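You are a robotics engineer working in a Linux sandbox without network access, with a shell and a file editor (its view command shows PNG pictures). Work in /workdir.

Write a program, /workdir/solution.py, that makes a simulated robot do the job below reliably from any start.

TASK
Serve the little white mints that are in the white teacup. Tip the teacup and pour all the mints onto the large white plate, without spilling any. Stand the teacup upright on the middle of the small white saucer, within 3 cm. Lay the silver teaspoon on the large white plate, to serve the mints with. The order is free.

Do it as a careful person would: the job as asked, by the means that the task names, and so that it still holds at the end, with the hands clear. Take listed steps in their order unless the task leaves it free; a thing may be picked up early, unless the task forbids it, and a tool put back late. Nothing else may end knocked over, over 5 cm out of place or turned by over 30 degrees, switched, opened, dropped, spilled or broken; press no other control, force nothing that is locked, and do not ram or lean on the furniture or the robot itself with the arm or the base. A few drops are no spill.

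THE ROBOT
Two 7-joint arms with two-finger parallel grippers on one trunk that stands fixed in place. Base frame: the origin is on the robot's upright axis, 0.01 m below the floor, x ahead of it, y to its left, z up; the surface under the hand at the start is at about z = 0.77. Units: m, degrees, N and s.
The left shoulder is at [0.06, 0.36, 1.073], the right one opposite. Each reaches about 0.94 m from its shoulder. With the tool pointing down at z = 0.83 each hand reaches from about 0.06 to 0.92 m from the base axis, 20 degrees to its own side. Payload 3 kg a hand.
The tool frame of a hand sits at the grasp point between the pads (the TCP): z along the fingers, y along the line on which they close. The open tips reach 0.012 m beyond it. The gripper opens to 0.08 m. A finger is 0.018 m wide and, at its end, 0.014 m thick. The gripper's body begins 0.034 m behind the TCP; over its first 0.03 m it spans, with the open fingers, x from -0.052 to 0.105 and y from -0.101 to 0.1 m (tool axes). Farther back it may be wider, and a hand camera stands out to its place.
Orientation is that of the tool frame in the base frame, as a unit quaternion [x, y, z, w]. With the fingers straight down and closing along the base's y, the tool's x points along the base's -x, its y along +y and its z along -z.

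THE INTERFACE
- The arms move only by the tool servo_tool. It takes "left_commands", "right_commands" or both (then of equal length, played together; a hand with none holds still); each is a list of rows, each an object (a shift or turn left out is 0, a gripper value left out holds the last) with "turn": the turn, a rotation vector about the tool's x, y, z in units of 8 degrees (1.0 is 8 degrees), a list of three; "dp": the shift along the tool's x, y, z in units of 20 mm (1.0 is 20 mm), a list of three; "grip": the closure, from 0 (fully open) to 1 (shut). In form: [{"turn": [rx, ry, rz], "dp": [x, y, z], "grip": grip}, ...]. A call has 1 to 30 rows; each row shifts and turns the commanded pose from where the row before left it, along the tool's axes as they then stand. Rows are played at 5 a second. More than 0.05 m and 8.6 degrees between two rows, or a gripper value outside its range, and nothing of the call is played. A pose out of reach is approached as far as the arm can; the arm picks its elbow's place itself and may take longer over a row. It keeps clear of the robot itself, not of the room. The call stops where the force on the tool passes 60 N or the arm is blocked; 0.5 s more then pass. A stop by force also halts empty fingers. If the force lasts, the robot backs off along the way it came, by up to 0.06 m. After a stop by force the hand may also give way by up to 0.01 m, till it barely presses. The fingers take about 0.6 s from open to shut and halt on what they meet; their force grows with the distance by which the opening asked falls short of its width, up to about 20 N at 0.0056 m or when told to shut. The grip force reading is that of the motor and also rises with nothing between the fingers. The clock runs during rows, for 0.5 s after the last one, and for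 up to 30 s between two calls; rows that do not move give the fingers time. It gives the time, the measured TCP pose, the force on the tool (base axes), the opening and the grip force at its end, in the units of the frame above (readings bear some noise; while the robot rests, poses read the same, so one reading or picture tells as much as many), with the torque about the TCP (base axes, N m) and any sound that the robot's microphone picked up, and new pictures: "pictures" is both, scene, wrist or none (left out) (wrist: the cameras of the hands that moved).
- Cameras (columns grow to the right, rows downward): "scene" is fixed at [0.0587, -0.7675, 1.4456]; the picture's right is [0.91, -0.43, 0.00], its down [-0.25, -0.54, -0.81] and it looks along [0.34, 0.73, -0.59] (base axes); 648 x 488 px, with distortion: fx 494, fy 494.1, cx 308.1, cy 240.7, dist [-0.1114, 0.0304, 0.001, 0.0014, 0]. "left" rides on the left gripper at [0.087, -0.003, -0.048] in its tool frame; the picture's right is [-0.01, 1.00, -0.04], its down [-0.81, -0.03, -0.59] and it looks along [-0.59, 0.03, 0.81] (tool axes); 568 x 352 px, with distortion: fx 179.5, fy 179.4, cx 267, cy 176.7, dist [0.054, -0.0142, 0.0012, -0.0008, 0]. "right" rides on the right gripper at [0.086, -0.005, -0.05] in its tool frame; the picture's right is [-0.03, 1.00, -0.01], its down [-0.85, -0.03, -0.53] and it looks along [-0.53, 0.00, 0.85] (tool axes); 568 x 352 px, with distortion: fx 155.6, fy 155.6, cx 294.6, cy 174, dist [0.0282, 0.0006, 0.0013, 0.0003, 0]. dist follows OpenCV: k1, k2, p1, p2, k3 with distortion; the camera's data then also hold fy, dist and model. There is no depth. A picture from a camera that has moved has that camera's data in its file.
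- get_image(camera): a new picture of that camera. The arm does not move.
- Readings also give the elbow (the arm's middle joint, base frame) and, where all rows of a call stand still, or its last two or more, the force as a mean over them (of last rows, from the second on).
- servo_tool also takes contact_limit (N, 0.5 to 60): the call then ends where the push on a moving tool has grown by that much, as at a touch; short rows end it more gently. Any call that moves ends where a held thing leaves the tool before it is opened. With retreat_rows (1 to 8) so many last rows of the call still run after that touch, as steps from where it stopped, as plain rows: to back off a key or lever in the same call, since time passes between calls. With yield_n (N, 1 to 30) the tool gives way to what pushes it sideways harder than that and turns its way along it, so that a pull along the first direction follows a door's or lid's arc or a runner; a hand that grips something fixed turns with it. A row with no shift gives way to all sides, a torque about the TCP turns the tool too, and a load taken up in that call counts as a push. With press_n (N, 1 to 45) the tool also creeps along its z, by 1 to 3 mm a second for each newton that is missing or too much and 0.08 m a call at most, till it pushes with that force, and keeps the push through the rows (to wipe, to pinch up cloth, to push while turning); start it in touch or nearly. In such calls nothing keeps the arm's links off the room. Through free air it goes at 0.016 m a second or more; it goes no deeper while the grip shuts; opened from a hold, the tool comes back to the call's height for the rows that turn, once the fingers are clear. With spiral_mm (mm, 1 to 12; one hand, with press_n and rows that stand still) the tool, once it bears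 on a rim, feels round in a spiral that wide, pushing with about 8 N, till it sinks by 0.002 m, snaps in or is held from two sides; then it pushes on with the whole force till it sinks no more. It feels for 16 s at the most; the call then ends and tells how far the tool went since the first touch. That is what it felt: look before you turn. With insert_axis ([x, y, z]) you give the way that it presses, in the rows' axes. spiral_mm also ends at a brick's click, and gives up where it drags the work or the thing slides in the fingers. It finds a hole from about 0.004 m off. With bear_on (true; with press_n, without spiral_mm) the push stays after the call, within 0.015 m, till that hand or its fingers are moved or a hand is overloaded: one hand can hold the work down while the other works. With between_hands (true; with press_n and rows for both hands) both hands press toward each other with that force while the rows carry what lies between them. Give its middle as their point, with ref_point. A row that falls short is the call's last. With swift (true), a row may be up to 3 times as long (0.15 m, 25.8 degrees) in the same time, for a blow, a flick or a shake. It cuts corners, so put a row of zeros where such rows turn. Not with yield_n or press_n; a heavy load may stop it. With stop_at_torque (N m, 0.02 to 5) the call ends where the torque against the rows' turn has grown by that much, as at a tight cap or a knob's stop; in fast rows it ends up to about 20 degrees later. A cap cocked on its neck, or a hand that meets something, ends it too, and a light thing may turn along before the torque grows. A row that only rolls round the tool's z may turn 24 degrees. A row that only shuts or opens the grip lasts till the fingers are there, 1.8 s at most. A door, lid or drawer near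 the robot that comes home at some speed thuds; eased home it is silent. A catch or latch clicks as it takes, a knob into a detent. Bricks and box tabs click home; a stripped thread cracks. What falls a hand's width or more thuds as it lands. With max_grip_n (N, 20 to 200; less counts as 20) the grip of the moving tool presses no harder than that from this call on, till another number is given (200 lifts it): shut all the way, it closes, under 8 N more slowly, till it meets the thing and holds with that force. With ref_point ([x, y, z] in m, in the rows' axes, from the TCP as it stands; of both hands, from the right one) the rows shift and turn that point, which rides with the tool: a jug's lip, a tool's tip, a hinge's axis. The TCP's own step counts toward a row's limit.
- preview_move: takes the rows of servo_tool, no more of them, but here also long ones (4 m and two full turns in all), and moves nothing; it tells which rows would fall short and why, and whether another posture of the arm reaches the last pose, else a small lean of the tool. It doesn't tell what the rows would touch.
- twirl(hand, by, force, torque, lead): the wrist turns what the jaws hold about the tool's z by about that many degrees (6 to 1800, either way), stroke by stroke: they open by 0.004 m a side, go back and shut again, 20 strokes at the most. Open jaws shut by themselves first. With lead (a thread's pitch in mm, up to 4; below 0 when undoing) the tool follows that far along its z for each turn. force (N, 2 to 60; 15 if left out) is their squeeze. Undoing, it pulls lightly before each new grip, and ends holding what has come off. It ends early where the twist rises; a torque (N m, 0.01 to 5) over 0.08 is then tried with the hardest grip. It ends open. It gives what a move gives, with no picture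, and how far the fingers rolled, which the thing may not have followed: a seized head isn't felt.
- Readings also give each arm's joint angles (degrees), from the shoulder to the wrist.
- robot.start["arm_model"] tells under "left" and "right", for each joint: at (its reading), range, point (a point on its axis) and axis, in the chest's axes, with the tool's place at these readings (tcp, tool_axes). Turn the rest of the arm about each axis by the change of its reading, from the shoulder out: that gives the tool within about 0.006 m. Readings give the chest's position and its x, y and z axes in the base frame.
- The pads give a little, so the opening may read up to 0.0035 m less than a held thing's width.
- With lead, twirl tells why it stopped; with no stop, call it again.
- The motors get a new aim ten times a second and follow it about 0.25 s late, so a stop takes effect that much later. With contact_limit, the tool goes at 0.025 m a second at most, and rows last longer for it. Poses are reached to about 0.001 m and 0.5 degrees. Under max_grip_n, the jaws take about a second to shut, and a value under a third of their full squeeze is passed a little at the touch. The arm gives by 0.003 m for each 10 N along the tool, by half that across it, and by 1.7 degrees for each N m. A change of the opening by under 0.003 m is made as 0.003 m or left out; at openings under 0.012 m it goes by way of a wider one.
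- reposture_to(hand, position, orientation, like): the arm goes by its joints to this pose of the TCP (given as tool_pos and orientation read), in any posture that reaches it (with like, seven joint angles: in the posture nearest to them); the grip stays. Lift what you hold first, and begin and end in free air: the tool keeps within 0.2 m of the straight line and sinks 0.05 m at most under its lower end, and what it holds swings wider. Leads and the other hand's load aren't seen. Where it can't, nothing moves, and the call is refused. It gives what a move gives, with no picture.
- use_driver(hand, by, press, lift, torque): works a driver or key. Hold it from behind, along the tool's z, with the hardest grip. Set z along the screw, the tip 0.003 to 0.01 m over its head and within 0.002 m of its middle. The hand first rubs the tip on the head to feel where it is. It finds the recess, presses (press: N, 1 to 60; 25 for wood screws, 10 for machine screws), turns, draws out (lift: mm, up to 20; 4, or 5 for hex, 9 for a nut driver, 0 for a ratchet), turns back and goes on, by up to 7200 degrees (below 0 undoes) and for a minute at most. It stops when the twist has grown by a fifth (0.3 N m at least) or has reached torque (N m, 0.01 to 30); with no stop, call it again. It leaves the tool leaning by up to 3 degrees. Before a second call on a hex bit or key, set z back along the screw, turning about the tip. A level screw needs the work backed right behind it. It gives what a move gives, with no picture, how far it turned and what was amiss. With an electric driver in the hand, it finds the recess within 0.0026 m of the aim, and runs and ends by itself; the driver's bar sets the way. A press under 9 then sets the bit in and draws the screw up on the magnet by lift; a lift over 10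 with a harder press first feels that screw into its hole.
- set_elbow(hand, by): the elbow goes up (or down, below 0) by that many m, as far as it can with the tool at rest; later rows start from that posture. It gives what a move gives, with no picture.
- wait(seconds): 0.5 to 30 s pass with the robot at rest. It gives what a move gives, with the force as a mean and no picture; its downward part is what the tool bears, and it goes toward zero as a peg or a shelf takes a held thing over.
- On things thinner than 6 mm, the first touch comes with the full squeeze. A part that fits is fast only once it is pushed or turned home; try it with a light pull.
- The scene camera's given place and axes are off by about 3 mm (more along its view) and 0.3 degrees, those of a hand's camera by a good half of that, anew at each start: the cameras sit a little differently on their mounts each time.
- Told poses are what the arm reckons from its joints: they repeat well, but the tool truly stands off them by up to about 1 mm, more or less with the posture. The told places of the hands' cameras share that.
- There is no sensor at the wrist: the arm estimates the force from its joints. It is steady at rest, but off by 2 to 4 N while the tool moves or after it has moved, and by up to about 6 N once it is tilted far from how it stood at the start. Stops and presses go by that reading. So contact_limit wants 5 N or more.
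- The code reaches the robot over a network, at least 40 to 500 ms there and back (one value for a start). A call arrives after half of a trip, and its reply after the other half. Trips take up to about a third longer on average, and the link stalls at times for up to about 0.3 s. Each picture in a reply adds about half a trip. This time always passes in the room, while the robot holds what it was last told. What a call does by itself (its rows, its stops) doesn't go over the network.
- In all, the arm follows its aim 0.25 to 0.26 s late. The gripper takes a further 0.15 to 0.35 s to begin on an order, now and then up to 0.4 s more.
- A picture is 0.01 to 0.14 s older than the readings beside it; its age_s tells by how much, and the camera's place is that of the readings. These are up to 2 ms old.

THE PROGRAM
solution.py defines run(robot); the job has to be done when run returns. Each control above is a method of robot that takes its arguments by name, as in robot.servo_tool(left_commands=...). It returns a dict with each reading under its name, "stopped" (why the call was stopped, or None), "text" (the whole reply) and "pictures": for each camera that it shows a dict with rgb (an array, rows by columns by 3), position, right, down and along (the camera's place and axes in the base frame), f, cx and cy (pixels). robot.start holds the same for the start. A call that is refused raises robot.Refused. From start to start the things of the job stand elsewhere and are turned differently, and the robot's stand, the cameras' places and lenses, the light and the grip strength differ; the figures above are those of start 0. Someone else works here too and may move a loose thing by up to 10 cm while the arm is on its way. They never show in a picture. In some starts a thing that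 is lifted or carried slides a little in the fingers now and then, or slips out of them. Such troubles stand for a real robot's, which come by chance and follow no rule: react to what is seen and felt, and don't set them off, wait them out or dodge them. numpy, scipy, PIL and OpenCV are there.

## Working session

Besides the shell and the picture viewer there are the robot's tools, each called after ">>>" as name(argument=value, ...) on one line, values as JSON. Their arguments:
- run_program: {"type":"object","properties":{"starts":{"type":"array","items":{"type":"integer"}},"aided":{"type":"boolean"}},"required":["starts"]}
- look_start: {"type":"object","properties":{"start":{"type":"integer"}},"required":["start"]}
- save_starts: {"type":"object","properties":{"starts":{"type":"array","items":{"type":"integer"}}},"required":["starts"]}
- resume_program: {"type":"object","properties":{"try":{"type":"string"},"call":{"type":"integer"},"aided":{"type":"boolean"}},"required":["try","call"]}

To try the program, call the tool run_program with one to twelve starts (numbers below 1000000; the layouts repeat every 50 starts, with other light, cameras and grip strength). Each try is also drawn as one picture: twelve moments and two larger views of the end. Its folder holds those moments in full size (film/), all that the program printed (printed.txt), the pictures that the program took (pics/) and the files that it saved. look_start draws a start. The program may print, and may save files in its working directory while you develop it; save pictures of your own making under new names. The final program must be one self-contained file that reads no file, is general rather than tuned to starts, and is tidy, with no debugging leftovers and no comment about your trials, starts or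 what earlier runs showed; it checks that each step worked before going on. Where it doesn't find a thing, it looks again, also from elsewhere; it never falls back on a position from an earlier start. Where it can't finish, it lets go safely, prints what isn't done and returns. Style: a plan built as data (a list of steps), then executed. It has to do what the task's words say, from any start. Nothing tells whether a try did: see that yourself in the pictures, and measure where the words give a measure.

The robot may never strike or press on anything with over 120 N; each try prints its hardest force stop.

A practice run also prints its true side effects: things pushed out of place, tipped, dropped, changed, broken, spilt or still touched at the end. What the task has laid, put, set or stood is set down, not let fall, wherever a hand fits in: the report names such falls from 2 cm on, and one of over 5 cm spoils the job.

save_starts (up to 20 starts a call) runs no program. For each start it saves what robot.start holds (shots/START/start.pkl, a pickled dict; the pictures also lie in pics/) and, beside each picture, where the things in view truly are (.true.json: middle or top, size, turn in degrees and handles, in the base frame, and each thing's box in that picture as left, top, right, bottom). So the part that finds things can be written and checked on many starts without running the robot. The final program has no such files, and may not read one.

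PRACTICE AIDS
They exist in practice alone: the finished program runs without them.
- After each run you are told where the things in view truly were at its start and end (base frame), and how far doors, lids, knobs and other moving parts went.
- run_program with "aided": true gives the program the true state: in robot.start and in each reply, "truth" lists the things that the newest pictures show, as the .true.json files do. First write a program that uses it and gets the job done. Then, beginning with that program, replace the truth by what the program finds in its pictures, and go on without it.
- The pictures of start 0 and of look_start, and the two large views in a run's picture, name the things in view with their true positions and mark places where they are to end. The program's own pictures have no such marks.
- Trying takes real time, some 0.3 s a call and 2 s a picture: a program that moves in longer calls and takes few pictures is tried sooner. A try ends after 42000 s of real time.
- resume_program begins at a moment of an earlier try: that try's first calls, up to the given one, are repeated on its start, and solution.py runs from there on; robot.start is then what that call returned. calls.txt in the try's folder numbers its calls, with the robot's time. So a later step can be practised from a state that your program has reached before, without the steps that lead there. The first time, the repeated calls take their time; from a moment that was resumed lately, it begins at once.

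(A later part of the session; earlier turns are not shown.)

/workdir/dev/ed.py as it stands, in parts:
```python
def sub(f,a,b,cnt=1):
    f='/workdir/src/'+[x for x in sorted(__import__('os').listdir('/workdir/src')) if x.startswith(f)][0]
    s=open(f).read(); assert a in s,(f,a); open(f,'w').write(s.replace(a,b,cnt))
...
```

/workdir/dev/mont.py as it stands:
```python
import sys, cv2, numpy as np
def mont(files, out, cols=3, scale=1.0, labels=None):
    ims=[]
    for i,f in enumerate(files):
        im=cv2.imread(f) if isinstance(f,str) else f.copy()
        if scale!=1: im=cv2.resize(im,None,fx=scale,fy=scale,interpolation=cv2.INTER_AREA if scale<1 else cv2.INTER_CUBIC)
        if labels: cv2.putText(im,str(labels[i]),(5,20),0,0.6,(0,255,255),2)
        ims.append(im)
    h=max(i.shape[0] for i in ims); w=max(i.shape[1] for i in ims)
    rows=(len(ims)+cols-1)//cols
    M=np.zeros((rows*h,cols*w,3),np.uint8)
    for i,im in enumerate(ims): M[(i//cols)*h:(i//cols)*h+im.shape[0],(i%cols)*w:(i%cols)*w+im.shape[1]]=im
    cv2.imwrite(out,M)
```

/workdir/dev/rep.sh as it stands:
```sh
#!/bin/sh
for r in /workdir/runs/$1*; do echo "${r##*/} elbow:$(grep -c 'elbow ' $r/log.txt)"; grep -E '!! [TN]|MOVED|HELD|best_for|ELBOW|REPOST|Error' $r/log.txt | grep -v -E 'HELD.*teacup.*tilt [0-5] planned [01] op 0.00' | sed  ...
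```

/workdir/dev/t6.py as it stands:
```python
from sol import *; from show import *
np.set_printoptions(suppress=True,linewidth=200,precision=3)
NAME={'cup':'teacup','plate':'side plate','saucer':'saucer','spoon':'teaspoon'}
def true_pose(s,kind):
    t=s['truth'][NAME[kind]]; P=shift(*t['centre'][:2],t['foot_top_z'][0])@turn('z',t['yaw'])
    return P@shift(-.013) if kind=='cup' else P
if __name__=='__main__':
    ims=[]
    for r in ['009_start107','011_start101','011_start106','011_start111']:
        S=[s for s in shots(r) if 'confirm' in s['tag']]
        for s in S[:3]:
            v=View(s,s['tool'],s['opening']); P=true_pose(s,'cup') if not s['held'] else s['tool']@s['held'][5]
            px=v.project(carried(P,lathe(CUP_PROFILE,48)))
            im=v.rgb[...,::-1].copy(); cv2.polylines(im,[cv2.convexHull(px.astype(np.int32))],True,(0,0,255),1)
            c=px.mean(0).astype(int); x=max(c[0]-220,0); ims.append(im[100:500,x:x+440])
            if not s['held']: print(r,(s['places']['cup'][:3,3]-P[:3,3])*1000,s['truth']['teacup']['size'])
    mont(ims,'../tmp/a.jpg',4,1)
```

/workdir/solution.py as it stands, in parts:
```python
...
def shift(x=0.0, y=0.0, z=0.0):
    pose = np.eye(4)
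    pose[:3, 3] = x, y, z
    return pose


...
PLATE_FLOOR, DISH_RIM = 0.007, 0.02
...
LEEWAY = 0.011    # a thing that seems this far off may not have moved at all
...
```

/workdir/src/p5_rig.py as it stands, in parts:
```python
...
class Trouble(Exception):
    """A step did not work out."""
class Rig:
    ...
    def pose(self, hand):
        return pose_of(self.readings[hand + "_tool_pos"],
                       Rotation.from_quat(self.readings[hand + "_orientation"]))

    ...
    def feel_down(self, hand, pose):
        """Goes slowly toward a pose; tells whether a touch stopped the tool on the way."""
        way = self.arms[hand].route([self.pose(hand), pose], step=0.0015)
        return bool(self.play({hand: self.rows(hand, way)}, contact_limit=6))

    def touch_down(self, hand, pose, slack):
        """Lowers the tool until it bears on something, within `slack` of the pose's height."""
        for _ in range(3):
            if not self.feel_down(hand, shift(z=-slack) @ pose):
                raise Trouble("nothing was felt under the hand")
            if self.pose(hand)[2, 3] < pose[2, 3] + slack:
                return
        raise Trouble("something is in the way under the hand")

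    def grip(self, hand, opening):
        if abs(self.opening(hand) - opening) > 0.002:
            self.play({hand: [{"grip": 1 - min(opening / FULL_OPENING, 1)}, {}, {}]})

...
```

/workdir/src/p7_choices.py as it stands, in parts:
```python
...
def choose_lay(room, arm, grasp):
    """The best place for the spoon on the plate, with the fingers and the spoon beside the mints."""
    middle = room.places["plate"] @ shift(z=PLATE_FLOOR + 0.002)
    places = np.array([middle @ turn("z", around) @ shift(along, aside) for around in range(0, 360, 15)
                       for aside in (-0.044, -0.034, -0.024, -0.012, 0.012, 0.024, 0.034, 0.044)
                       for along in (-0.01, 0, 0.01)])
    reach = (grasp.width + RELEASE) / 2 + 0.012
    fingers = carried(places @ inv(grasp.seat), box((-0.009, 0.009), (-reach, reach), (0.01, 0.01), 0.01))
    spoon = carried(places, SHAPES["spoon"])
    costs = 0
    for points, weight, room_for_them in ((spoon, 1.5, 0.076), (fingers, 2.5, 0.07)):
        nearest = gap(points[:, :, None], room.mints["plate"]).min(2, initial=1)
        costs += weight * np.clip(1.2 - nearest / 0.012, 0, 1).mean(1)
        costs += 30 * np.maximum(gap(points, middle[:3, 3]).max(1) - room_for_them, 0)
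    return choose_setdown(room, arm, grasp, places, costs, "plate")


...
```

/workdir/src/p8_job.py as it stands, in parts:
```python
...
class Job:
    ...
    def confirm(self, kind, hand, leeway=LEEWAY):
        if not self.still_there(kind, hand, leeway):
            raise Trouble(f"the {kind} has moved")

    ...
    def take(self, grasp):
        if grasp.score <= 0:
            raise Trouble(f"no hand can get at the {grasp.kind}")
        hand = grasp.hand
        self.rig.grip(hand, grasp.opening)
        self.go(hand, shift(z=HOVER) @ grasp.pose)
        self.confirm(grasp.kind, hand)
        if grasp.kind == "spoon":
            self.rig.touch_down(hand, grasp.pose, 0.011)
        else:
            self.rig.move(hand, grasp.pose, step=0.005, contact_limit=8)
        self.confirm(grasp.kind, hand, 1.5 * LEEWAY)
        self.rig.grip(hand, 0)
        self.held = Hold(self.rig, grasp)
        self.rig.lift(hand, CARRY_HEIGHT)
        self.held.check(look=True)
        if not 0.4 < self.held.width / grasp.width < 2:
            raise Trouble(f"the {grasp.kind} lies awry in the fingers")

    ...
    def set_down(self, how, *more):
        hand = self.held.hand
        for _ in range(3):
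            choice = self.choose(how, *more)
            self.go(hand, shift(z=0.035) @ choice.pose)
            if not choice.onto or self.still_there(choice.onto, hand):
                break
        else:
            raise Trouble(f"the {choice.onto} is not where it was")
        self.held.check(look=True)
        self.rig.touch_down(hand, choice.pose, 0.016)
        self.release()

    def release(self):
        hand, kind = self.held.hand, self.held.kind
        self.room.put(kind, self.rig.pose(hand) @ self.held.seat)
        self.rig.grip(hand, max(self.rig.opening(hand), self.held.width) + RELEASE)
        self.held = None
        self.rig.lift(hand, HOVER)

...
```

```bash
cd /workdir && grep -n -E 'find_mints|choose|!!' runs/029_start165/log.txt | head -40; cd dev && python plate.py 2 029_start151 029_start156 029_start160 029_start162 029_start165 029_start166; cat show.py plate.py
```

```text
8:!! Done: find the things on the table.
9:== take_for cup choose_stand choose_pour
22:   # find_mints 9
42:== set_down choose_aside
43:   # choose ('choose_aside', 1.0, '')
66:   # find_mints 4
81:   # choose ('choose_pour', 0.65, (90, 270, 0.12))
133:== set_down choose_stand
134:   # choose ('choose_stand', 0.27, '')
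169:   # find_mints 0
170:!! Done: pour all the mints onto the plate.
178:   # find_mints 0
179:!! Done: stand the cup on the middle of the saucer.
190:   # find_mints 23
191:== take_for spoon choose_lay
215:!! Trying to lay the spoon on the plate: the spoon is not where it was
242:   # find_mints 24
243:== take_for spoon choose_lay
270:!! Trying to lay the spoon on the plate: stopped in row 3 (left hand): the held thing left the tool; the commanded pose is now the measured one
297:   # find_mints 26
298:== take_for spoon choose_lay
324:== set_down choose_lay
325:   # choose ('choose_lay', 0.53, '')
340:!! Trying to lay the spoon on the plate: stopped in row 4 (left hand): the held thing left the tool; the commanded pose is now the measured one
368:   # find_mints 21
369:== take_for spoon choose_lay
391:== set_down choose_lay
392:   # choose ('choose_lay', 0.86, '')
412:   # find_mints 31
416:!! Done: lay the spoon on the plate.
419:!! Done: clear the hands.
import pickle,sys,glob
from mont import *
def shots(run):
    f=open(sorted(glob.glob(f'/workdir/runs/*{run}'))[-1]+'/shots.pkl','rb'); S=[]
    while f.peek(1):
        x=pickle.load(f); S+=x if isinstance(x,list) else [x]
    return S
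if __name__=='__main__':
    S=[s for r in sys.argv[1].split(',') for s in shots(r) if any(k in s['tag'] for k in sys.argv[2].split(','))]
    if len(sys.argv)>4: S=eval('S['+sys.argv[4]+']')
    mont([s['rgb'][...,::-1] for s in S],'/workdir/tmp/a.jpg',3 if len(S)<10 else 4,float(sys.argv[3]) if len(sys.argv)>3 else 1,[s['tag'][-30:] for s in S])
from t6 import *
import sys
def top(s,P,R=.15,z=.012,step=.0008):
    v=View(s,zoom=1.5); lens=np.array([[s['f'],0,s['cx']],[0,s['fy'],s['cy']],[0,0,1]])
    im=cv2.undistort(s['rgb'],lens,np.array(s['dist'],float)); v.lens=lens
    return v.onto(im,Grid.around(P[:3,3],R,step),P[2,3]+z)[::-1,::-1,::-1].copy()
if __name__=='__main__':
    ims=[];L=[]
    for r in sys.argv[2:]:
        A=shots(r)
        for key in('take_spoon/locate','spoon_is_on_plate')[2-int(sys.argv[1]):]:
            S=[s for s in A if s['tag'].startswith(key)]
            if S: ims.append(top(S[-1],true_pose(S[-1],'plate'))); L.append(r[-3:]+key[:6])
    mont(ims,'../tmp/a.jpg',4,1,L)
```

View /workdir/tmp/a.jpg

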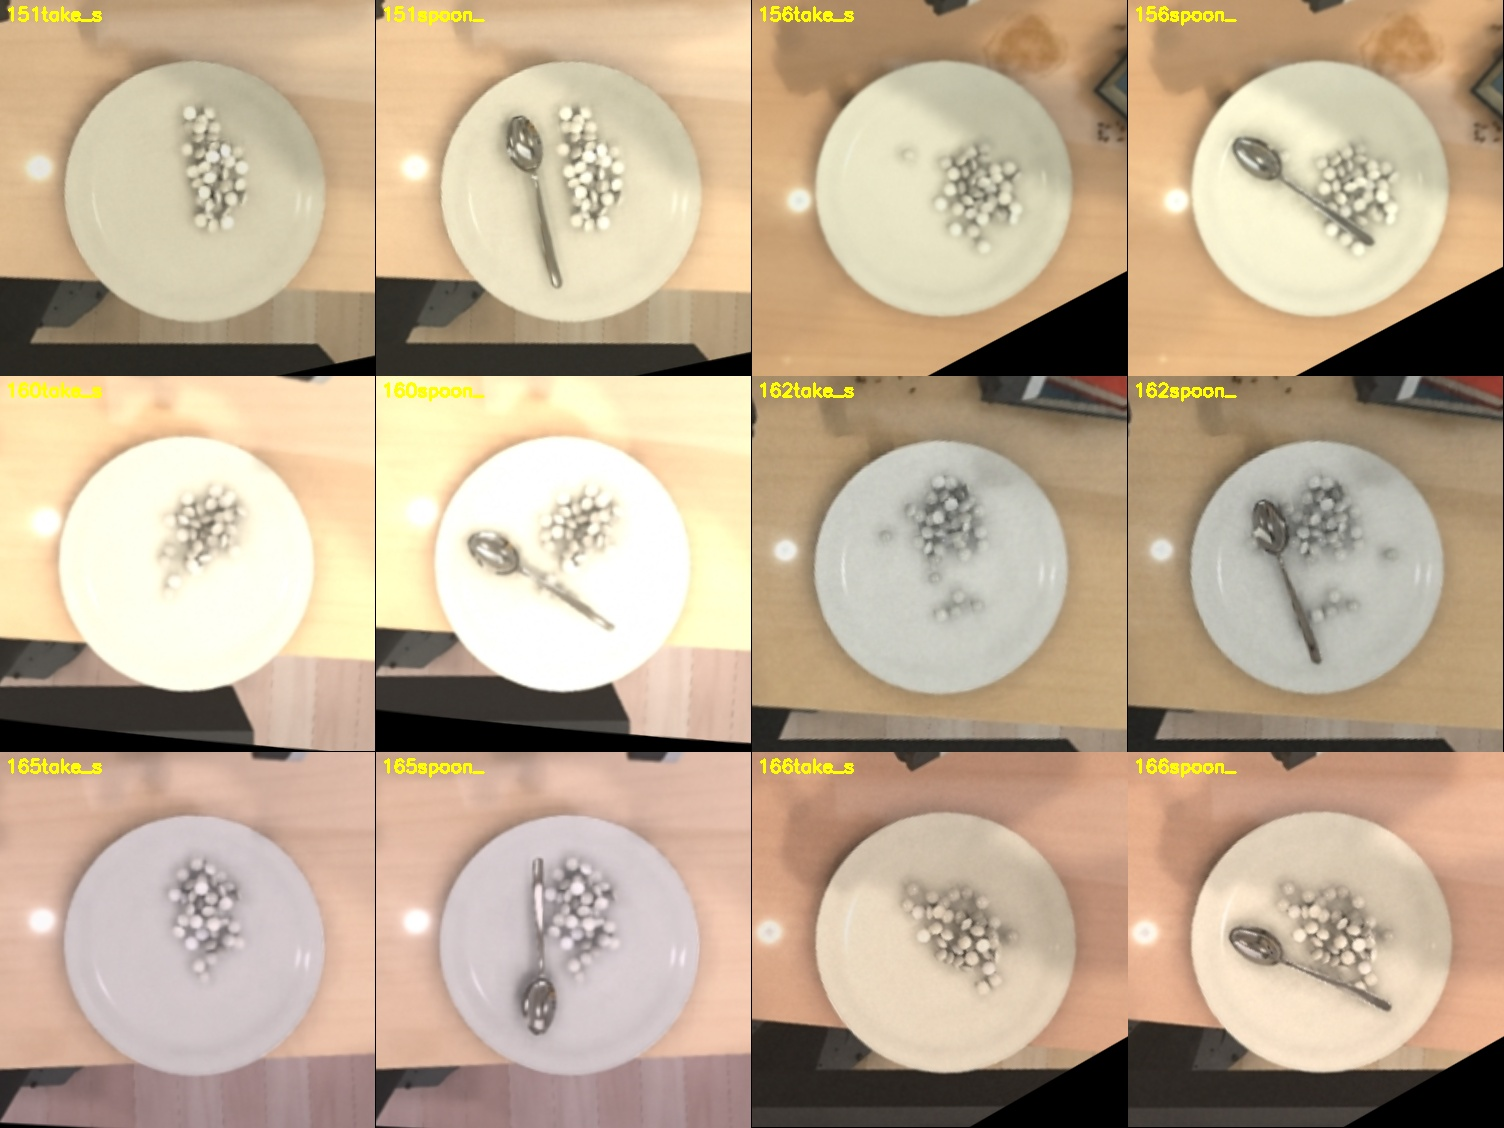

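```bash
cd /workdir && grep -h -A12 -E "choose_lay'" runs/029_start162/log.txt | tail -3 | cut -c1-200; grep -E "stop " runs/029_start1*/log.txt | cut -c10-150; echo; for r in 018 019 020; do dev/rep.sh $r | grep -E "^0|best_for.*spoon|HELD.*teaspoon|left the tool"; done | cut -c1-110
```

```text
  406.8 l 4 [ 0.451 -0.137  0.8  ] F [0.6, -0.4, -0.4] op 0.0058 q [ 68  39 -16 107  17  37  10]  
  408.4 l 4 [ 0.423 -0.187  0.812] F [-0.3, 0.1, -0.1] op 0.0058 q [ 73  41 -18 102  19  40  27]  
  410.0 l 4 [ 0.403 -0.221  0.826] F [0.1, 0.0, -0.6] op 0.0058 q [ 78  43 -21  96  20  45  39]  
start151/log.txt:  248.6 r 30 [0.426 0.325 0.814] F [0.4, -0.1, -0.4] op 0.0047 q [ 47  61  12  67  37  54 -98] stop stopped in row 27 (right
start151/log.txt:  404.7 l 15 [0.753 0.251 0.772] F [-0.5, -1.2, 0.0] op 0.0306 q [ 25  57 -22  78  24  56 -89] stop stopped in row 6 (left h
start151/log.txt:  440.7 l 30 [ 0.334 -0.312  0.781] F [0.5, -0.7, -0.3] op 0.0054 q [ 69  58  -2  70   1  58 -98] stop stopped in row 26 (le
start156/log.txt:  155.9 l 30 [0.534 0.023 0.818] F [1.2, 0.0, -1.2] op 0.0048 q [ 12  31  22 120 -11  31  10] stop stopped in row 24 (left h
start156/log.txt:  312.9 r 30 [0.412 0.142 0.824] F [-1.5, -2.5, 0.9] op 0.004 q [  18   47   32   98   15   60 -117] stop stopped in row 26 
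start156/log.txt:  486.0 l 15 [0.592 0.084 0.776] F [3.1, -1.1, 2.1] op 0.08 q [ 30  35  -2 118 -20  22  74] stop stopped in row 10 (left han
start156/log.txt:  512.3 l 30 [ 0.51  -0.14   0.783] F [0.7, -1.1, 1.6] op 0.0264 q [ 29  46  19 101  -8  32 -60] stop stopped in row 27 (lef
start160/log.txt:  219.0 r 30 [0.411 0.211 0.82 ] F [2.3, -3.0, -1.1] op 0.0048 q [  36   59   22   69   10   80 -124] stop stopped in row 29
start160/log.txt:  542.6 l 15 [0.788 0.074 0.774] F [-0.4, 1.7, 0.7] op 0.0301 q [  32   65  -18   65   35   49 -107] stop stopped in row 10 
start160/log.txt:  568.5 l 30 [ 0.558 -0.109  0.778] F [-1.0, 0.7, 0.8] op 0.0016 q [  54   46  -12   99   34   30 -103] stop stopped in row 
start160/log.txt:  775.1 l 15 [ 0.566 -0.073  0.772] F [0.2, 0.0, 0.3] op 0.0301 q [ 19  46  20 105  10  24 -79] stop stopped in row 10 (left
start160/log.txt:  798.0 l 30 [ 0.301 -0.397  0.778] F [-0.9, 0.1, 0.1] op 0.0045 q [ 55  65  23  68  -6  38 -53] stop stopped in row 29 (lef
start162/log.txt:  224.3 r 30 [0.313 0.027 0.823] F [0.5, 0.1, -3.5] op 0.0043 q [  42   33   22  113  -26   79 -178] stop stopped in row 26 
start162/log.txt:  385.4 l 15 [0.793 0.277 0.774] F [0.3, -0.1, 0.4] op 0.0299 q [ 14  57 -10  75  11  48 -90] stop stopped in row 10 (left h
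start162/log.txt:  419.6 l 30 [ 0.357 -0.307  0.782] F [0.0, -0.9, 1.3] op 0.0054 q [ 82  57 -22  78  24  50  70] stop stopped in row 27 (lef
start165/log.txt:  171.3 l 30 [ 0.541 -0.044  0.812] F [-0.9, 1.2, -2.5] op 0.0048 q [  31   44   15   92  -25   65 -186] stop stopped in row
start165/log.txt:  368.2 r 30 [0.491 0.267 0.821] F [0.4, -0.4, 0.1] op 0.004 q [  34   61   22   69   28   56 -100] stop stopped in row 29 (
start165/log.txt:  536.6 l 14 [0.739 0.324 0.773] F [-0.8, 0.2, -0.2] op 0.0297 q [ 22  52 -28  91  56  53  57] stop stopped in row 9 (left h
start165/log.txt:  730.0 l 15 [0.672 0.328 0.777] F [-1.2, 1.5, 0.3] op 0.0297 q [-4 43  7 99 -4 53 98] stop stopped in row 7 (left hand): th
start165/log.txt:  733.8 l 3 [0.672 0.328 0.802] F [0.5, 1.0, -0.2] op 0.0 q [-4 40  7 99 -4 55 98] stop stopped in row 3 (left hand): the he
start165/log.txt:  922.3 l 14 [0.687 0.329 0.776] F [-0.4, 0.1, -0.1] op 0.0301 q [-4 45  8 95 -8 54 91] stop stopped in row 6 (left hand): t
start165/log.txt:  950.1 l 4 [ 0.521 -0.079  0.797] F [0.0, 0.0, -0.4] op 0.0 q [ 16  42  30 109 -55  37   4] stop stopped in row 4 (left han
start165/log.txt: 1123.0 r 15 [ 0.533 -0.044  0.773] F [0.9, 0.5, -0.6] op 0.0299 q [ 33  40   8 107 -38  56 -32] stop stopped in row 8 (righ
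start165/log.txt: 1144.1 r 30 [ 0.394 -0.38   0.781] F [0.4, -1.5, 0.5] op 0.0044 q [  5  18  -7 146   2  46  -4] stop stopped in row 25 (rig
start166/log.txt:  189.8 l 30 [0.366 0.28  0.83 ] F [0.4, 1.1, 0.3] op 0.0047 q [ -17   11   27  147    3   58 -178] stop stopped in row 24 (
start166/log.txt:  313.8 l 15 [0.793 0.407 0.776] F [-0.6, 1.2, 1.8] op 0.0601 q [  9  59 -15  73   4  52 -76] stop stopped in row 13 (left h
start166/log.txt:  348.4 l 5 [ 0.312 -0.215  0.782] F [-0.7, 0.8, 0.6] op 0.0293 q [ 68  42  -1 100  -5  48 -19] stop stopped in row 4 (left 

018_start100 elbow:0
 # best_for left spoon 0.48 0.66 w 0.034 o 0.07 x 0.038
 HELD 1157.6 teaspoon [-1. -1. 1.] tilt 7 planned 0 op 0.0294
018_start103 elbow:0
 # best_for left spoon 0.08 0.1 w 0.006 o 0.03 x -0.004
 HELD 371.0 teaspoon [ 1. -3. -1.] tilt 101 planned 0 op 0.0018
 HELD 417.6 teaspoon [ 2. -6. -5.] tilt 4 planned 0 op 0.0198
 # best_for left spoon 0.52 0.64 w 0.006 o 0.06 x 0.022
 HELD 638.3 teaspoon [10. -3. 1.] tilt 83 planned 0 op 0.0018
 HELD 671.6 teaspoon [11. -4. -2.] tilt 13 planned 0 op 0.0198
 # best_for left spoon 0.53 0.7 w 0.006 o 0.03 x -0.012
 HELD 897.5 teaspoon [-5. -1. -2.] tilt 9 planned 0 op 0.0054
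018_start111 elbow:0
 # best_for left spoon 0.0 0.33 w 0.006 o 0.04 x 0.014
 HELD 553.9 teaspoon [-4. 2. 3.] tilt 0 planned 0 op 0.0283
 HELD 558.2 teaspoon [-4. 5. 2.] tilt 1 planned 0 op 0.0277
 HELD 565.2 teaspoon [-4. 7. 0.] tilt 3 planned 0 op 0.0274
 # best_for right spoon 0.8 1.0 w 0.006 o 0.03 x 0.011
 HELD 644.6 teaspoon [-3. 0. 1.] tilt 6 planned 0 op 0.0047
 HELD 647.6 teaspoon [-11. -1. -27.] tilt 6 planned 0 op 0.0
!! stopped in row 4 right hand: the held thing left the tool; the commanded pose is now the measured one
 # best_for right spoon 0.82 1.0 w 0.006 o 0.03 x 0.011
 HELD 788.6 teaspoon [-1. 0. 2.] tilt 11 planned 0 op 0.0044
 HELD 804.7 teaspoon [-4. 7. 1.] tilt 13 planned 0 op 0.0224
019_start100 elbow:4
 # best_for left spoon 0.58 0.62 w 0.034 o 0.07 x 0.038 ypr [-150. 0. 10.]
 HELD 402.0 teaspoon [-14. -75. -24.] tilt 18 planned 0 op 0.0
019_start111 elbow:3
 # best_for left spoon 0.0 0.33 w 0.006 o 0.04 x 0.014 ypr [-0. -7. 40.]
 HELD 348.9 teaspoon [-3. 0. 3.] tilt 0 planned 0 op 0.0283
 # best_for right spoon 0.82 1.0 w 0.006 o 0.03 x 0.011 ypr [-0. 0. 10.]
 HELD 439.6 teaspoon [-3. -0. 1.] tilt 8 planned 0 op 0.0048
019_start152 elbow:0
019_start155 elbow:4
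 # best_for left spoon 0.67 1.0 w 0.006 o 0.03 x 0.01 ypr [180. 0. -0.]
 # best_for left spoon 0.51 0.73 w 0.032 o 0.06 x 0.039 ypr [156. 0. -0.]
 HELD 564.9 teaspoon [-2. -1. 2.] tilt 0 planned 0 op 0.0296
 HELD 584.0 teaspoon [-2. 1. 4.] tilt 2 planned 0 op 0.0296
 HELD 585.7 teaspoon [-1. 5. 3.] tilt 13 planned 0 op 0.0476
019_start158 elbow:6
 # best_for left spoon 0.07 0.1 w 0.032 o 0.05 x 0.046 ypr [24. 0. -0.]
 # best_for left spoon 0.11 0.17 w 0.006 o 0.06 x 0.02 ypr [-25. -12. -20.]
 HELD 634.1 teaspoon [ 6. -0. -8.] tilt 21 planned 0 op 0.0037
 HELD 645.8 teaspoon [ 4. 1. -4.] tilt 80 planned 0 op 0.0012
 HELD 666.0 teaspoon [ 3. 9. -18.] tilt 18 planned 0 op 0.0213
019_start159 elbow:56
 # best_for left spoon 0.01 0.21 w 0.006 o 0.05 x 0.023 ypr [-160. -12. -10.]
 HELD 874.4 teaspoon [-4. 3. 2.] tilt 18 planned 0 op 0.0348
 HELD 882.9 teaspoon [-5. -5. 2.] tilt 18 planned 0 op 0.0322
 # best_for right spoon 0.55 1.0 w 0.006 o 0.03 x 0.013 ypr [-0. 0. 30.]
 HELD 973.3 teaspoon [ 1. 0. -1.] tilt 17 planned 0 op 0.0046
 HELD 990.7 teaspoon [ 0. 8. -4.] tilt 8 planned 0 op 0.0223
019_start164 elbow:3
 # best_for left spoon 0.01 0.13 w 0.038 o 0.07 x 0.036 ypr [138. 0. 30.]
 HELD 409.3 teaspoon [ 1. -14. -3.] tilt 78 planned 0 op 0.0058
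 HELD 433.5 teaspoon [ -1. -13. -8.] tilt 18 planned 0 op 0.0234
 # best_for right spoon 0.64 1.0 w 0.006 o 0.03 x 0.009 ypr [ 0. 0. -10.]
 HELD 524.8 teaspoon [-1. 1. 1.] tilt 18 planned 0 op 0.0045
 HELD 547.2 teaspoon [-4. -8. -1.] tilt 12 planned 0 op 0.0224
019_start168 elbow:3
 # best_for left spoon 0.04 0.05 w 0.006 o 0.07 x -0.016 ypr [-60. 0. -0.]
 HELD 379.5 teaspoon [-18. -18. -36.] tilt 0 planned 0 op 0.0
 # best_for left spoon 0.08 0.1 w 0.039 o 0.08 x 0.037 ypr [-48. 0. -20.]
 HELD 561.5 teaspoon [-2. 6. 0.] tilt 4 planned 1 op 0.0323
020_start100 elbow:4
 # best_for left spoon 0.56 0.6 w 0.036 o 0.06 x 0.038 ypr [-144. 0. 10.]
 HELD 618.5 teaspoon [-3. -0. 1.] tilt 0 planned 1 op 0.032
 HELD 621.3 teaspoon [-2. -3. 0.] tilt 2 planned 1 op 0.0307
 HELD 628.5 teaspoon [ 1. -8. 0.] tilt 2 planned 1 op 0.029
020_start152 elbow:1
 # best_for left spoon 0.11 0.19 w 0.006 o 0.03 x -0.026 ypr [ 10. 0. -20.]
 HELD 337.4 teaspoon [ 2. -1. 0.] tilt 15 planned 1 op 0.006
 HELD 366.8 teaspoon [ 2. -3. -2.] tilt 87 planned 1 op 0.0012
 HELD 368.5 teaspoon [-2. 2. -3.] tilt 5 planned 0 op 0.0242
020_start153 elbow:4
 # best_for left spoon 0.09 0.14 w 0.006 o 0.03 x -0.004 ypr [ 10. -14. -0.]
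 HELD 295.1 teaspoon [ 0. -1. -4.] tilt 15 planned 0 op 0.0053
020_start159 elbow:1
 # best_for left spoon 0.01 0.21 w 0.006 o 0.05 x 0.023 ypr [-160. -12. -10.]
 HELD 338.9 teaspoon [-3. 2. 2.] tilt 18 planned 0 op 0.0346
 HELD 351.6 teaspoon [-5. -6. 2.] tilt 18 planned 0 op 0.0314
 # best_for right spoon 0.63 1.0 w 0.006 o 0.03 x 0.013 ypr [ 0. 0. 30.]
 HELD 430.0 teaspoon [ 1. 1. -1.] tilt 18 planned 0 op 0.0046
 HELD 446.2 teaspoon [ 1. 7. -4.] tilt 13 planned 0 op 0.0226
020_start162 elbow:3
 # best_for left spoon 0.47 0.63 w 0.034 o 0.06 x 0.037 ypr [-150. 0. 20.]
 HELD 400.6 teaspoon [ 10. -16. 1.] tilt 8 planned 0 op 0.0266
020_start166 elbow:3
 # best_for left spoon 0.62 0.67 w 0.034 o 0.06 x 0.038 ypr [-150. 0. 10.]
 HELD 309.0 teaspoon [-3. -0. 2.] tilt 5 planned 0 op 0.03
```

```bash
cd /workdir && sed -n '255,271p;310,341p' runs/029_start165/log.txt | cut -c1-170
```

```text
   # spoon 0.33
   # find ('spoon', (array([0.669, 0.326, 0.763]), 93))
   # best_for ('left', 'spoon', 0.47, 0.74, 'w', 0.006, 'o', 0.03, 'x', 0.002, 'ypr', array([ 0., 14., -0.]))
  704.3 l 3 [0.645 0.374 0.94 ] F [-0.6, 1.7, -0.2] op 0.0297 q [ -47   19   47  124  -29   37 -160]  
  709.3 l 20 [0.654 0.358 0.94 ] F [0.6, 2.0, 1.2] op 0.0297 q [-27  19  30 117 -21  47 -66]  
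  714.1 l 20 [0.664 0.34  0.94 ] F [-0.5, 1.0, -0.3] op 0.0297 q [-12  22  17 109 -17  56  30]  
  718.9 l 20 [0.671 0.328 0.89 ] F [-0.6, 1.3, -1.2] op 0.0297 q [ -5  31   9 100  -4  63  98]  
  720.6 l 5 [0.67  0.328 0.826] F [-0.9, 0.8, -1.7] op 0.0297 q [ -5  37   8 100  -4  57  98]  
   # offset_seen ('spoon', array([-2.,  0., -4.]))
  727.9 l 30 [0.672 0.328 0.782] F [-0.9, 1.3, -1.1] op 0.0297 q [-4 43  7 99 -4 54 98]  
  730.0 l 15 [0.672 0.328 0.777] F [-1.2, 1.5, 0.3] op 0.0297 q [-4 43  7 99 -4 53 98] stop stopped in row 7 (left hand): the force on the tool changed by as much as was 
   # offset_seen ('spoon', array([ 0.,  8., -4.]))
  732.4 l 3 [0.672 0.328 0.777] F [-1.1, 1.3, 0.2] op 0.004 q [-4 43  7 98 -4 53 98]  
  733.8 l 3 [0.672 0.328 0.802] F [0.5, 1.0, -0.2] op 0.0 q [-4 40  7 99 -4 55 98] stop stopped in row 3 (left hand): the held thing left the tool; the commanded pose is 
   HELD 733.8 teaspoon [ -7. -13. -29.] tilt 1 planned 0 op 0.0
!! Trying to lay the spoon on the plate: stopped in row 3 (left hand): the held thing left the tool; the commanded pose is now the measured one
== start_afresh
   # find ('spoon', (array([0.683, 0.319, 0.763]), 84))
   # best_for ('left', 'spoon', 0.35, 0.77, 'w', 0.006, 'o', 0.03, 'x', 0.01, 'ypr', array([ 0., 14., -0.]))
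  896.9 l 3 [0.658 0.367 0.939] F [-1.5, -0.8, 0.5] op 0.0301 q [ -46   21   47  121  -32   39 -158]  
  902.0 l 20 [0.669 0.353 0.939] F [-1.0, 0.9, 0.3] op 0.0301 q [-28  22  32 114 -23  48 -66]  
  906.8 l 20 [0.678 0.339 0.939] F [0.0, 1.4, 1.0] op 0.0301 q [-10  24  15 106 -17  58  30]  
  911.5 l 20 [0.686 0.329 0.865] F [0.3, 1.6, -0.8] op 0.0301 q [-3 36  7 96 -6 62 90]  
  912.9 l 3 [0.686 0.329 0.825] F [-0.2, 0.2, 0.8] op 0.0301 q [-3 40  7 97 -6 58 90]  
   # offset_seen ('spoon', array([ 0.,  8., -2.]))
  920.2 l 30 [0.687 0.329 0.782] F [0.0, -0.8, 0.5] op 0.0301 q [-4 44  8 95 -8 55 91]  
  922.3 l 14 [0.687 0.329 0.776] F [-0.4, 0.1, -0.1] op 0.0301 q [-4 45  8 95 -8 54 91] stop stopped in row 6 (left hand): the force on the tool changed by as much as was
   # offset_seen ('spoon', array([ 0.,  8., -2.]))
  924.6 l 3 [0.687 0.329 0.777] F [-0.3, -0.1, -0.2] op 0.0035 q [-4 45  8 95 -8 54 91]  
  926.1 l 3 [0.687 0.329 0.803] F [-0.2, 0.3, -0.7] op 0.0037 q [-4 42  8 96 -7 56 91]  
   HELD 926.1 teaspoon [ 1.  1. -4.] tilt 4 planned 0 op 0.0037
== set_down choose_lay
   # choose ('choose_lay', 0.53, '')
  930.8 l 4 [0.687 0.329 0.835] F [0.9, 0.3, -2.6] op 0.0033 q [-4 39  8 96 -6 59 91]  
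  932.4 l 4 [0.688 0.329 0.888] F [-0.5, 2.4, -2.9] op 0.0033 q [-4 34  8 96 -6 64 90]  
  934.0 l 4 [0.667 0.279 0.887] F [1.3, 1.2, -2.6] op 0.0033 q [ -1  31  11 100 -11  63  79]  
  935.6 l 4 [0.651 0.242 0.9  ] F [0.1, -0.6, -1.5] op 0.0033 q [  1  28  13 104 -14  61  70]  
  937.2 l 4 [0.632 0.193 0.9  ] F [-1.3, -0.1, -0.9] op 0.0033 q [  4  26  16 108 -19  59  60]  
  938.7 l 4 [0.621 0.167 0.874] F [-0.7, 1.3, -0.6] op 0.0033 q [  4  29  19 109 -24  55  57]  
  940.3 l 4 [0.617 0.155 0.837] F [0.2, 0.1, 0.1] op 0.0033 q [  5  32  19 110 -27  50  55]  
  941.9 l 4 [0.606 0.129 0.814] F [-0.2, 0.3, 0.4] op 0.0033 q [  8  35  19 110 -32  48  52]  
  943.7 l 4 [0.591 0.094 0.809] F [-0.7, 1.6, -1.3] op 0.0033 q [  9  35  20 112 -36  45  44]  
  945.3 l 4 [0.581 0.068 0.797] F [-0.6, 0.1, -0.8] op 0.0033 q [ 11  37  21 112 -40  43  40]  
  947.0 l 4 [0.56  0.018 0.796] F [-1.9, 1.1, -0.7] op 0.0033 q [ 13  38  25 111 -46  41  29]  
  948.6 l 4 [ 0.539 -0.031  0.796] F [-1.1, 0.8, -0.3] op 0.0033 q [ 15  40  27 111 -52  39  18]  
  950.1 l 4 [ 0.521 -0.079  0.797] F [0.0, 0.0, -0.4] op 0.0 q [ 16  42  30 109 -55  37   4] stop stopped in row 4 (left hand): the held thing left the tool; the commande
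   HELD 950.1 teaspoon [-29.  16. -24.] tilt 4 planned 1 op 0.0
!! Trying to lay the spoon on the plate: stopped in row 4 (left hand): the held thing left the tool; the commanded pose is now the measured one
== start_afresh
```

```bash
cd /workdir && cat dev/ed.py && python - <<'EOF'
import re
def sub(f,a,b):
    p='/workdir/src/'+f; s=open(p).read(); assert s.count(a)==1,(f,a,s.count(a)); open(p,'w').write(s.replace(a,b))
sub('p5_rig.py','''    def touch_down(self, hand, pose, slack):
        """Lowers the tool until it bears on something, within `slack` of the pose's height."""
        for _ in range(3):
            if not self.feel_down(hand, shift(z=-slack) @ pose):
                raise Trouble("nothing was felt under the hand")
            if self.pose(hand)[2, 3] < pose[2, 3] + slack:
                return
        raise Trouble("something is in the way under the hand")
''','''    def lower(self, hand, pose, slack):
        """Lowers the tool to a pose, or to a touch within `slack` above it; tells whether it touched."""
        for _ in range(3):
            touched = self.feel_down(hand, pose)
            if self.pose(hand)[2, 3] < pose[2, 3] + slack:
                return touched
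        raise Trouble("something is in the way under the hand")

    def touch_down(self, hand, pose, slack):
        """Lowers the tool until it bears on something, within `slack` of the pose's height."""
        if not self.lower(hand, shift(z=-slack) @ pose, 2 * slack):
            raise Trouble("nothing was felt under the hand")
''')
sub('p7_choices.py','middle = room.places["plate"] @ shift(z=PLATE_FLOOR + 0.002)','middle = room.places["plate"] @ shift(z=PLATE_FLOOR + 0.0035)')
sub('p8_job.py','''        self.confirm(grasp.kind, hand, 1.5 * LEEWAY)
        self.rig.grip(hand, 0)
''','''        self.confirm(grasp.kind, hand, 1.5 * LEEWAY)
        if grasp.kind == "spoon" and abs(grasp.pose[2, 1]) > 0.05:    # rolled fingers reach deeper when nearly shut
            self.rig.grip(hand, grasp.width + 0.007)
            self.rig.touch_down(hand, grasp.pose, 0.011)
        self.rig.grip(hand, 0)
''')
sub('p8_job.py','''        self.rig.touch_down(hand, choice.pose, 0.016)
        self.release()
''','''        if choice.onto == "plate":    # without pressing: a squeezed mint would shoot off
            self.rig.lower(hand, choice.pose, 0.012)
        else:
            self.rig.touch_down(hand, choice.pose, 0.016)
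        self.release()
''')
EOF
./build.sh dev/tail_e.py && python -c "import ast;ast.parse(open('/workdir/solution.py').read())"
```

```text
def sub(f,a,b,cnt=1):
    f='/workdir/src/'+[x for x in sorted(__import__('os').listdir('/workdir/src')) if x.startswith(f)][0]
    s=open(f).read(); assert a in s,(f,a); open(f,'w').write(s.replace(a,b,cnt))
def between(f,a,b,new):
    f='/workdir/src/'+[x for x in sorted(__import__('os').listdir('/workdir/src')) if x.startswith(f)][0]
    s=open(f).read(); i=s.index(a); j=s.index(b,i) if b else len(s); open(f,'w').write(s[:i]+new+s[j:])
```

>>> run_program(starts=[154,163,165,167,169,203], aided=true)

```text
start 154: the program ran to its end; ended at 448 s after 198 calls; force stops 0; side effects: none; picture: runs/030_start154/film.png
truly, at the start (base frame, m): teacup middle [0.355, 0.016, 0.797], turned -44.0 degrees; side plate middle [0.379, -0.263, 0.776], turned 92.0 degrees; saucer top [0.325, 0.308, 0.773], turned 18.0 degrees; teaspoon middle [0.573, 0.122, 0.774], turned 39.0 degrees; tumbler middle [0.552, 0.239, 0.812], turned 110.0 degrees; mug middle [0.601, 0.401, 0.814], turned -112.0 degrees; poetry book middle [0.639, -0.422, 0.798], turned 34.0 degrees; tea timer middle [0.691, 0.075, 0.829], turned 110.0 degrees; sugar bowl lid middle [0.829, 0.234, 0.842], turned 122.0 degrees; mug middle [0.576, 0.544, 0.814], turned 123.0 degrees; travel book middle [0.639, -0.422, 0.778], turned 47.0 degrees; sugar bowl middle [0.829, 0.234, 0.799], turned 122.0 degrees; teapot lid middle [0.917, 0.439, 0.895], turned 98.0 degrees; milk jug middle [0.764, 0.516, 0.816], turned -149.0 degrees
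truly, at the end (base frame, m): side plate middle [0.379, -0.263, 0.776], turned 92.0 degrees; teaspoon middle [0.38, -0.235, 0.781], turned 1.0 degrees; water jug middle [0.553, 0.764, 0.871], turned 115.0 degrees; mug middle [0.576, 0.544, 0.814], turned 123.0 degrees; napkin middle [0.629, -0.665, 0.768], its own corners [[0.737, -0.759, 0.767], [0.737, -0.753, 0.768], [0.73, -0.755, 0.769], [0.727, -0.758, 0.771]], 26% lying open; mug middle [0.601, 0.401, 0.814], turned -112.0 degrees
truly, parts that move: kettle lid turns from 0 (shut) to 82 (open) degrees: -0 at the start, -0 to -0 on the way, -0 at the end

start 163: the program ran to its end; ended at 621 s after 245 calls; force stops 0; side effects: none; picture: runs/030_start163/film.png
truly, at the start (base frame, m): teacup middle [0.676, -0.067, 0.795], turned 111.0 degrees; side plate middle [0.434, -0.337, 0.774], turned -23.0 degrees; saucer top [0.48, 0.213, 0.77], turned 138.0 degrees; teaspoon middle [0.755, 0.194, 0.771], turned 125.0 degrees; tumbler middle [0.641, 0.138, 0.81], turned 65.0 degrees; tea timer middle [0.759, 0.092, 0.822], turned 98.0 degrees; saucer middle [0.48, 0.213, 0.774], turned 138.0 degrees; sugar bowl lid middle [0.859, 0.222, 0.84], turned 108.0 degrees; mug middle [0.72, 0.388, 0.811], turned -159.0 degrees; sugar bowl middle [0.859, 0.222, 0.796], turned 108.0 degrees; poetry book middle [0.694, -0.437, 0.796], turned 74.0 degrees; travel book middle [0.694, -0.437, 0.776], turned 87.0 degrees
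truly, at the end (base frame, m): teacup middle [0.47, 0.213, 0.801], turned 170.0 degrees; side plate middle [0.434, -0.338, 0.774], turned -23.0 degrees; saucer top [0.48, 0.213, 0.77], turned 138.0 degrees; teaspoon middle [0.445, -0.341, 0.779], turned 87.0 degrees; water jug middle [0.593, 0.747, 0.869], turned 72.0 degrees; mug middle [0.655, 0.534, 0.811], turned -161.0 degrees
truly, parts that move: kettle lid turns from 0 (shut) to 82 (open) degrees: -0 at the start, -0 to -0 on the way, -0 at the end

start 165: the program ran to its end; ended at 826 s after 318 calls; force stops 0; side effects: none; picture: runs/030_start165/film.png
truly, at the start (base frame, m): teacup middle [0.626, -0.097, 0.789], turned -80.0 degrees; side plate middle [0.403, -0.41, 0.768], turned 101.0 degrees; saucer top [0.458, 0.242, 0.764], turned 33.0 degrees; teaspoon middle [0.742, 0.32, 0.765], turned 92.0 degrees; poetry book middle [0.708, -0.398, 0.79], turned 81.0 degrees; tumbler middle [0.609, 0.236, 0.804], turned 140.0 degrees; tea timer middle [0.721, 0.106, 0.817], turned 52.0 degrees; travel book middle [0.708, -0.398, 0.769], turned 94.0 degrees; saucer middle [0.458, 0.242, 0.768], turned 33.0 degrees
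truly, at the end (base frame, m): teacup middle [0.47, 0.237, 0.795], turned -49.0 degrees; side plate middle [0.403, -0.409, 0.768], turned 101.0 degrees; saucer top [0.458, 0.242, 0.764], turned 33.0 degrees; teaspoon middle [0.406, -0.375, 0.773], turned -178.0 degrees; water jug middle [0.568, 0.804, 0.863], turned 105.0 degrees; mug middle [0.565, 0.57, 0.805], turned 168.0 degrees
truly, parts that move: spray bottle trigger turns from 0 (shut) to 20 (open) degrees: -0 at the start, -0 to -0 on the way, -0 at the end

start 167: the program ran to its end; ended at 569 s after 264 calls; force stops 0; side effects: none; picture: runs/030_start167/film.png
truly, at the start (base frame, m): teacup middle [0.663, -0.101, 0.798], turned -21.0 degrees; side plate middle [0.397, -0.416, 0.777], turned 172.0 degrees; saucer top [0.471, 0.131, 0.773], turned 82.0 degrees; teaspoon middle [0.759, 0.262, 0.774], turned 88.0 degrees; tumbler middle [0.62, 0.187, 0.813], turned 43.0 degrees; tea timer middle [0.708, 0.07, 0.826], turned 37.0 degrees; mug middle [0.654, 0.345, 0.814], turned -173.0 degrees; saucer middle [0.471, 0.131, 0.777], turned 82.0 degrees; poetry book middle [0.65, -0.442, 0.798], turned 56.0 degrees; travel book middle [0.65, -0.442, 0.778], turned 69.0 degrees; sugar bowl lid middle [0.894, 0.237, 0.843], turned 149.0 degrees; sugar bowl middle [0.894, 0.237, 0.799], turned 149.0 degrees; milk jug middle [0.76, 0.479, 0.817], turned -175.0 degrees; mug middle [0.63, 0.53, 0.814], turned 157.0 degrees
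truly, at the end (base frame, m): teacup middle [0.477, 0.118, 0.804], turned -73.0 degrees; side plate middle [0.397, -0.416, 0.777], turned 172.0 degrees; teaspoon middle [0.396, -0.379, 0.783], turned 3.0 degrees; water jug middle [0.627, 0.756, 0.872], turned 116.0 degrees; mug middle [0.63, 0.53, 0.814], turned 157.0 degrees
truly, parts that move: kettle lid turns from 0 (shut) to 82 (open) degrees: -0 at the start, -0 to -0 on the way, -0 at the end

start 169: the program ran to its end; ended at 1347 s after 592 calls; force stops 0; side effects: none; picture: runs/030_start169/film.png
truly, at the start (base frame, m): teacup middle [0.619, -0.244, 0.793], turned -37.0 degrees; side plate middle [0.409, -0.082, 0.772], turned -146.0 degrees; saucer top [0.407, 0.276, 0.768], turned 6.0 degrees; teaspoon middle [0.77, 0.201, 0.769], turned 87.0 degrees; mug middle [0.655, 0.268, 0.809], turned -134.0 degrees; tumbler middle [0.602, 0.153, 0.808], turned 93.0 degrees; tea timer middle [0.687, 0.052, 0.82], turned 78.0 degrees; mug middle [0.622, 0.497, 0.809], turned 156.0 degrees; milk jug middle [0.76, 0.457, 0.812], turned -156.0 degrees; sugar bowl lid middle [0.859, 0.171, 0.838], turned 89.0 degrees; poetry book middle [0.685, -0.464, 0.794], turned 65.0 degrees; saucer middle [0.407, 0.276, 0.772], turned 6.0 degrees; travel book middle [0.685, -0.464, 0.774], turned 78.0 degrees; sugar bowl middle [0.859, 0.171, 0.794], turned 89.0 degrees
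truly, at the end (base frame, m): teacup middle [0.414, 0.281, 0.799], turned 57.0 degrees; side plate middle [0.409, -0.082, 0.772], turned -146.0 degrees; teaspoon middle [0.833, 0.154, 0.77], turned 103.0 degrees; water jug middle [0.56, 0.694, 0.867], turned 144.0 degrees; mug middle [0.622, 0.497, 0.809], turned 156.0 degrees
truly, parts that move: kettle lid turns from 0 (shut) to 82 (open) degrees: -0 at the start, -0 to -0 on the way, -0 at the end

start 203: the program ran to its end; ended at 401 s after 188 calls; force stops 0; side effects: none; picture: runs/030_start203/film.png
truly, at the start (base frame, m): teacup middle [0.677, -0.28, 0.784], turned -176.0 degrees; side plate middle [0.4, -0.382, 0.763], turned 177.0 degrees; saucer top [0.453, -0.103, 0.759], turned -157.0 degrees; teaspoon middle [0.836, 0.124, 0.76], turned 75.0 degrees; saucer middle [0.453, -0.103, 0.763], turned -157.0 degrees; tumbler middle [0.685, 0.056, 0.799], turned 136.0 degrees; poetry book middle [0.714, -0.576, 0.784], turned 69.0 degrees
truly, at the end (base frame, m): teacup middle [0.449, -0.107, 0.79], turned -144.0 degrees; side plate middle [0.4, -0.382, 0.763], turned 177.0 degrees; teaspoon middle [0.406, -0.347, 0.768], turned -15.0 degrees
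truly, parts that move: kettle lid turns from 0 (shut) to 82 (open) degrees: -0 at the start, -0 to -0 on the way, -0 at the end
```

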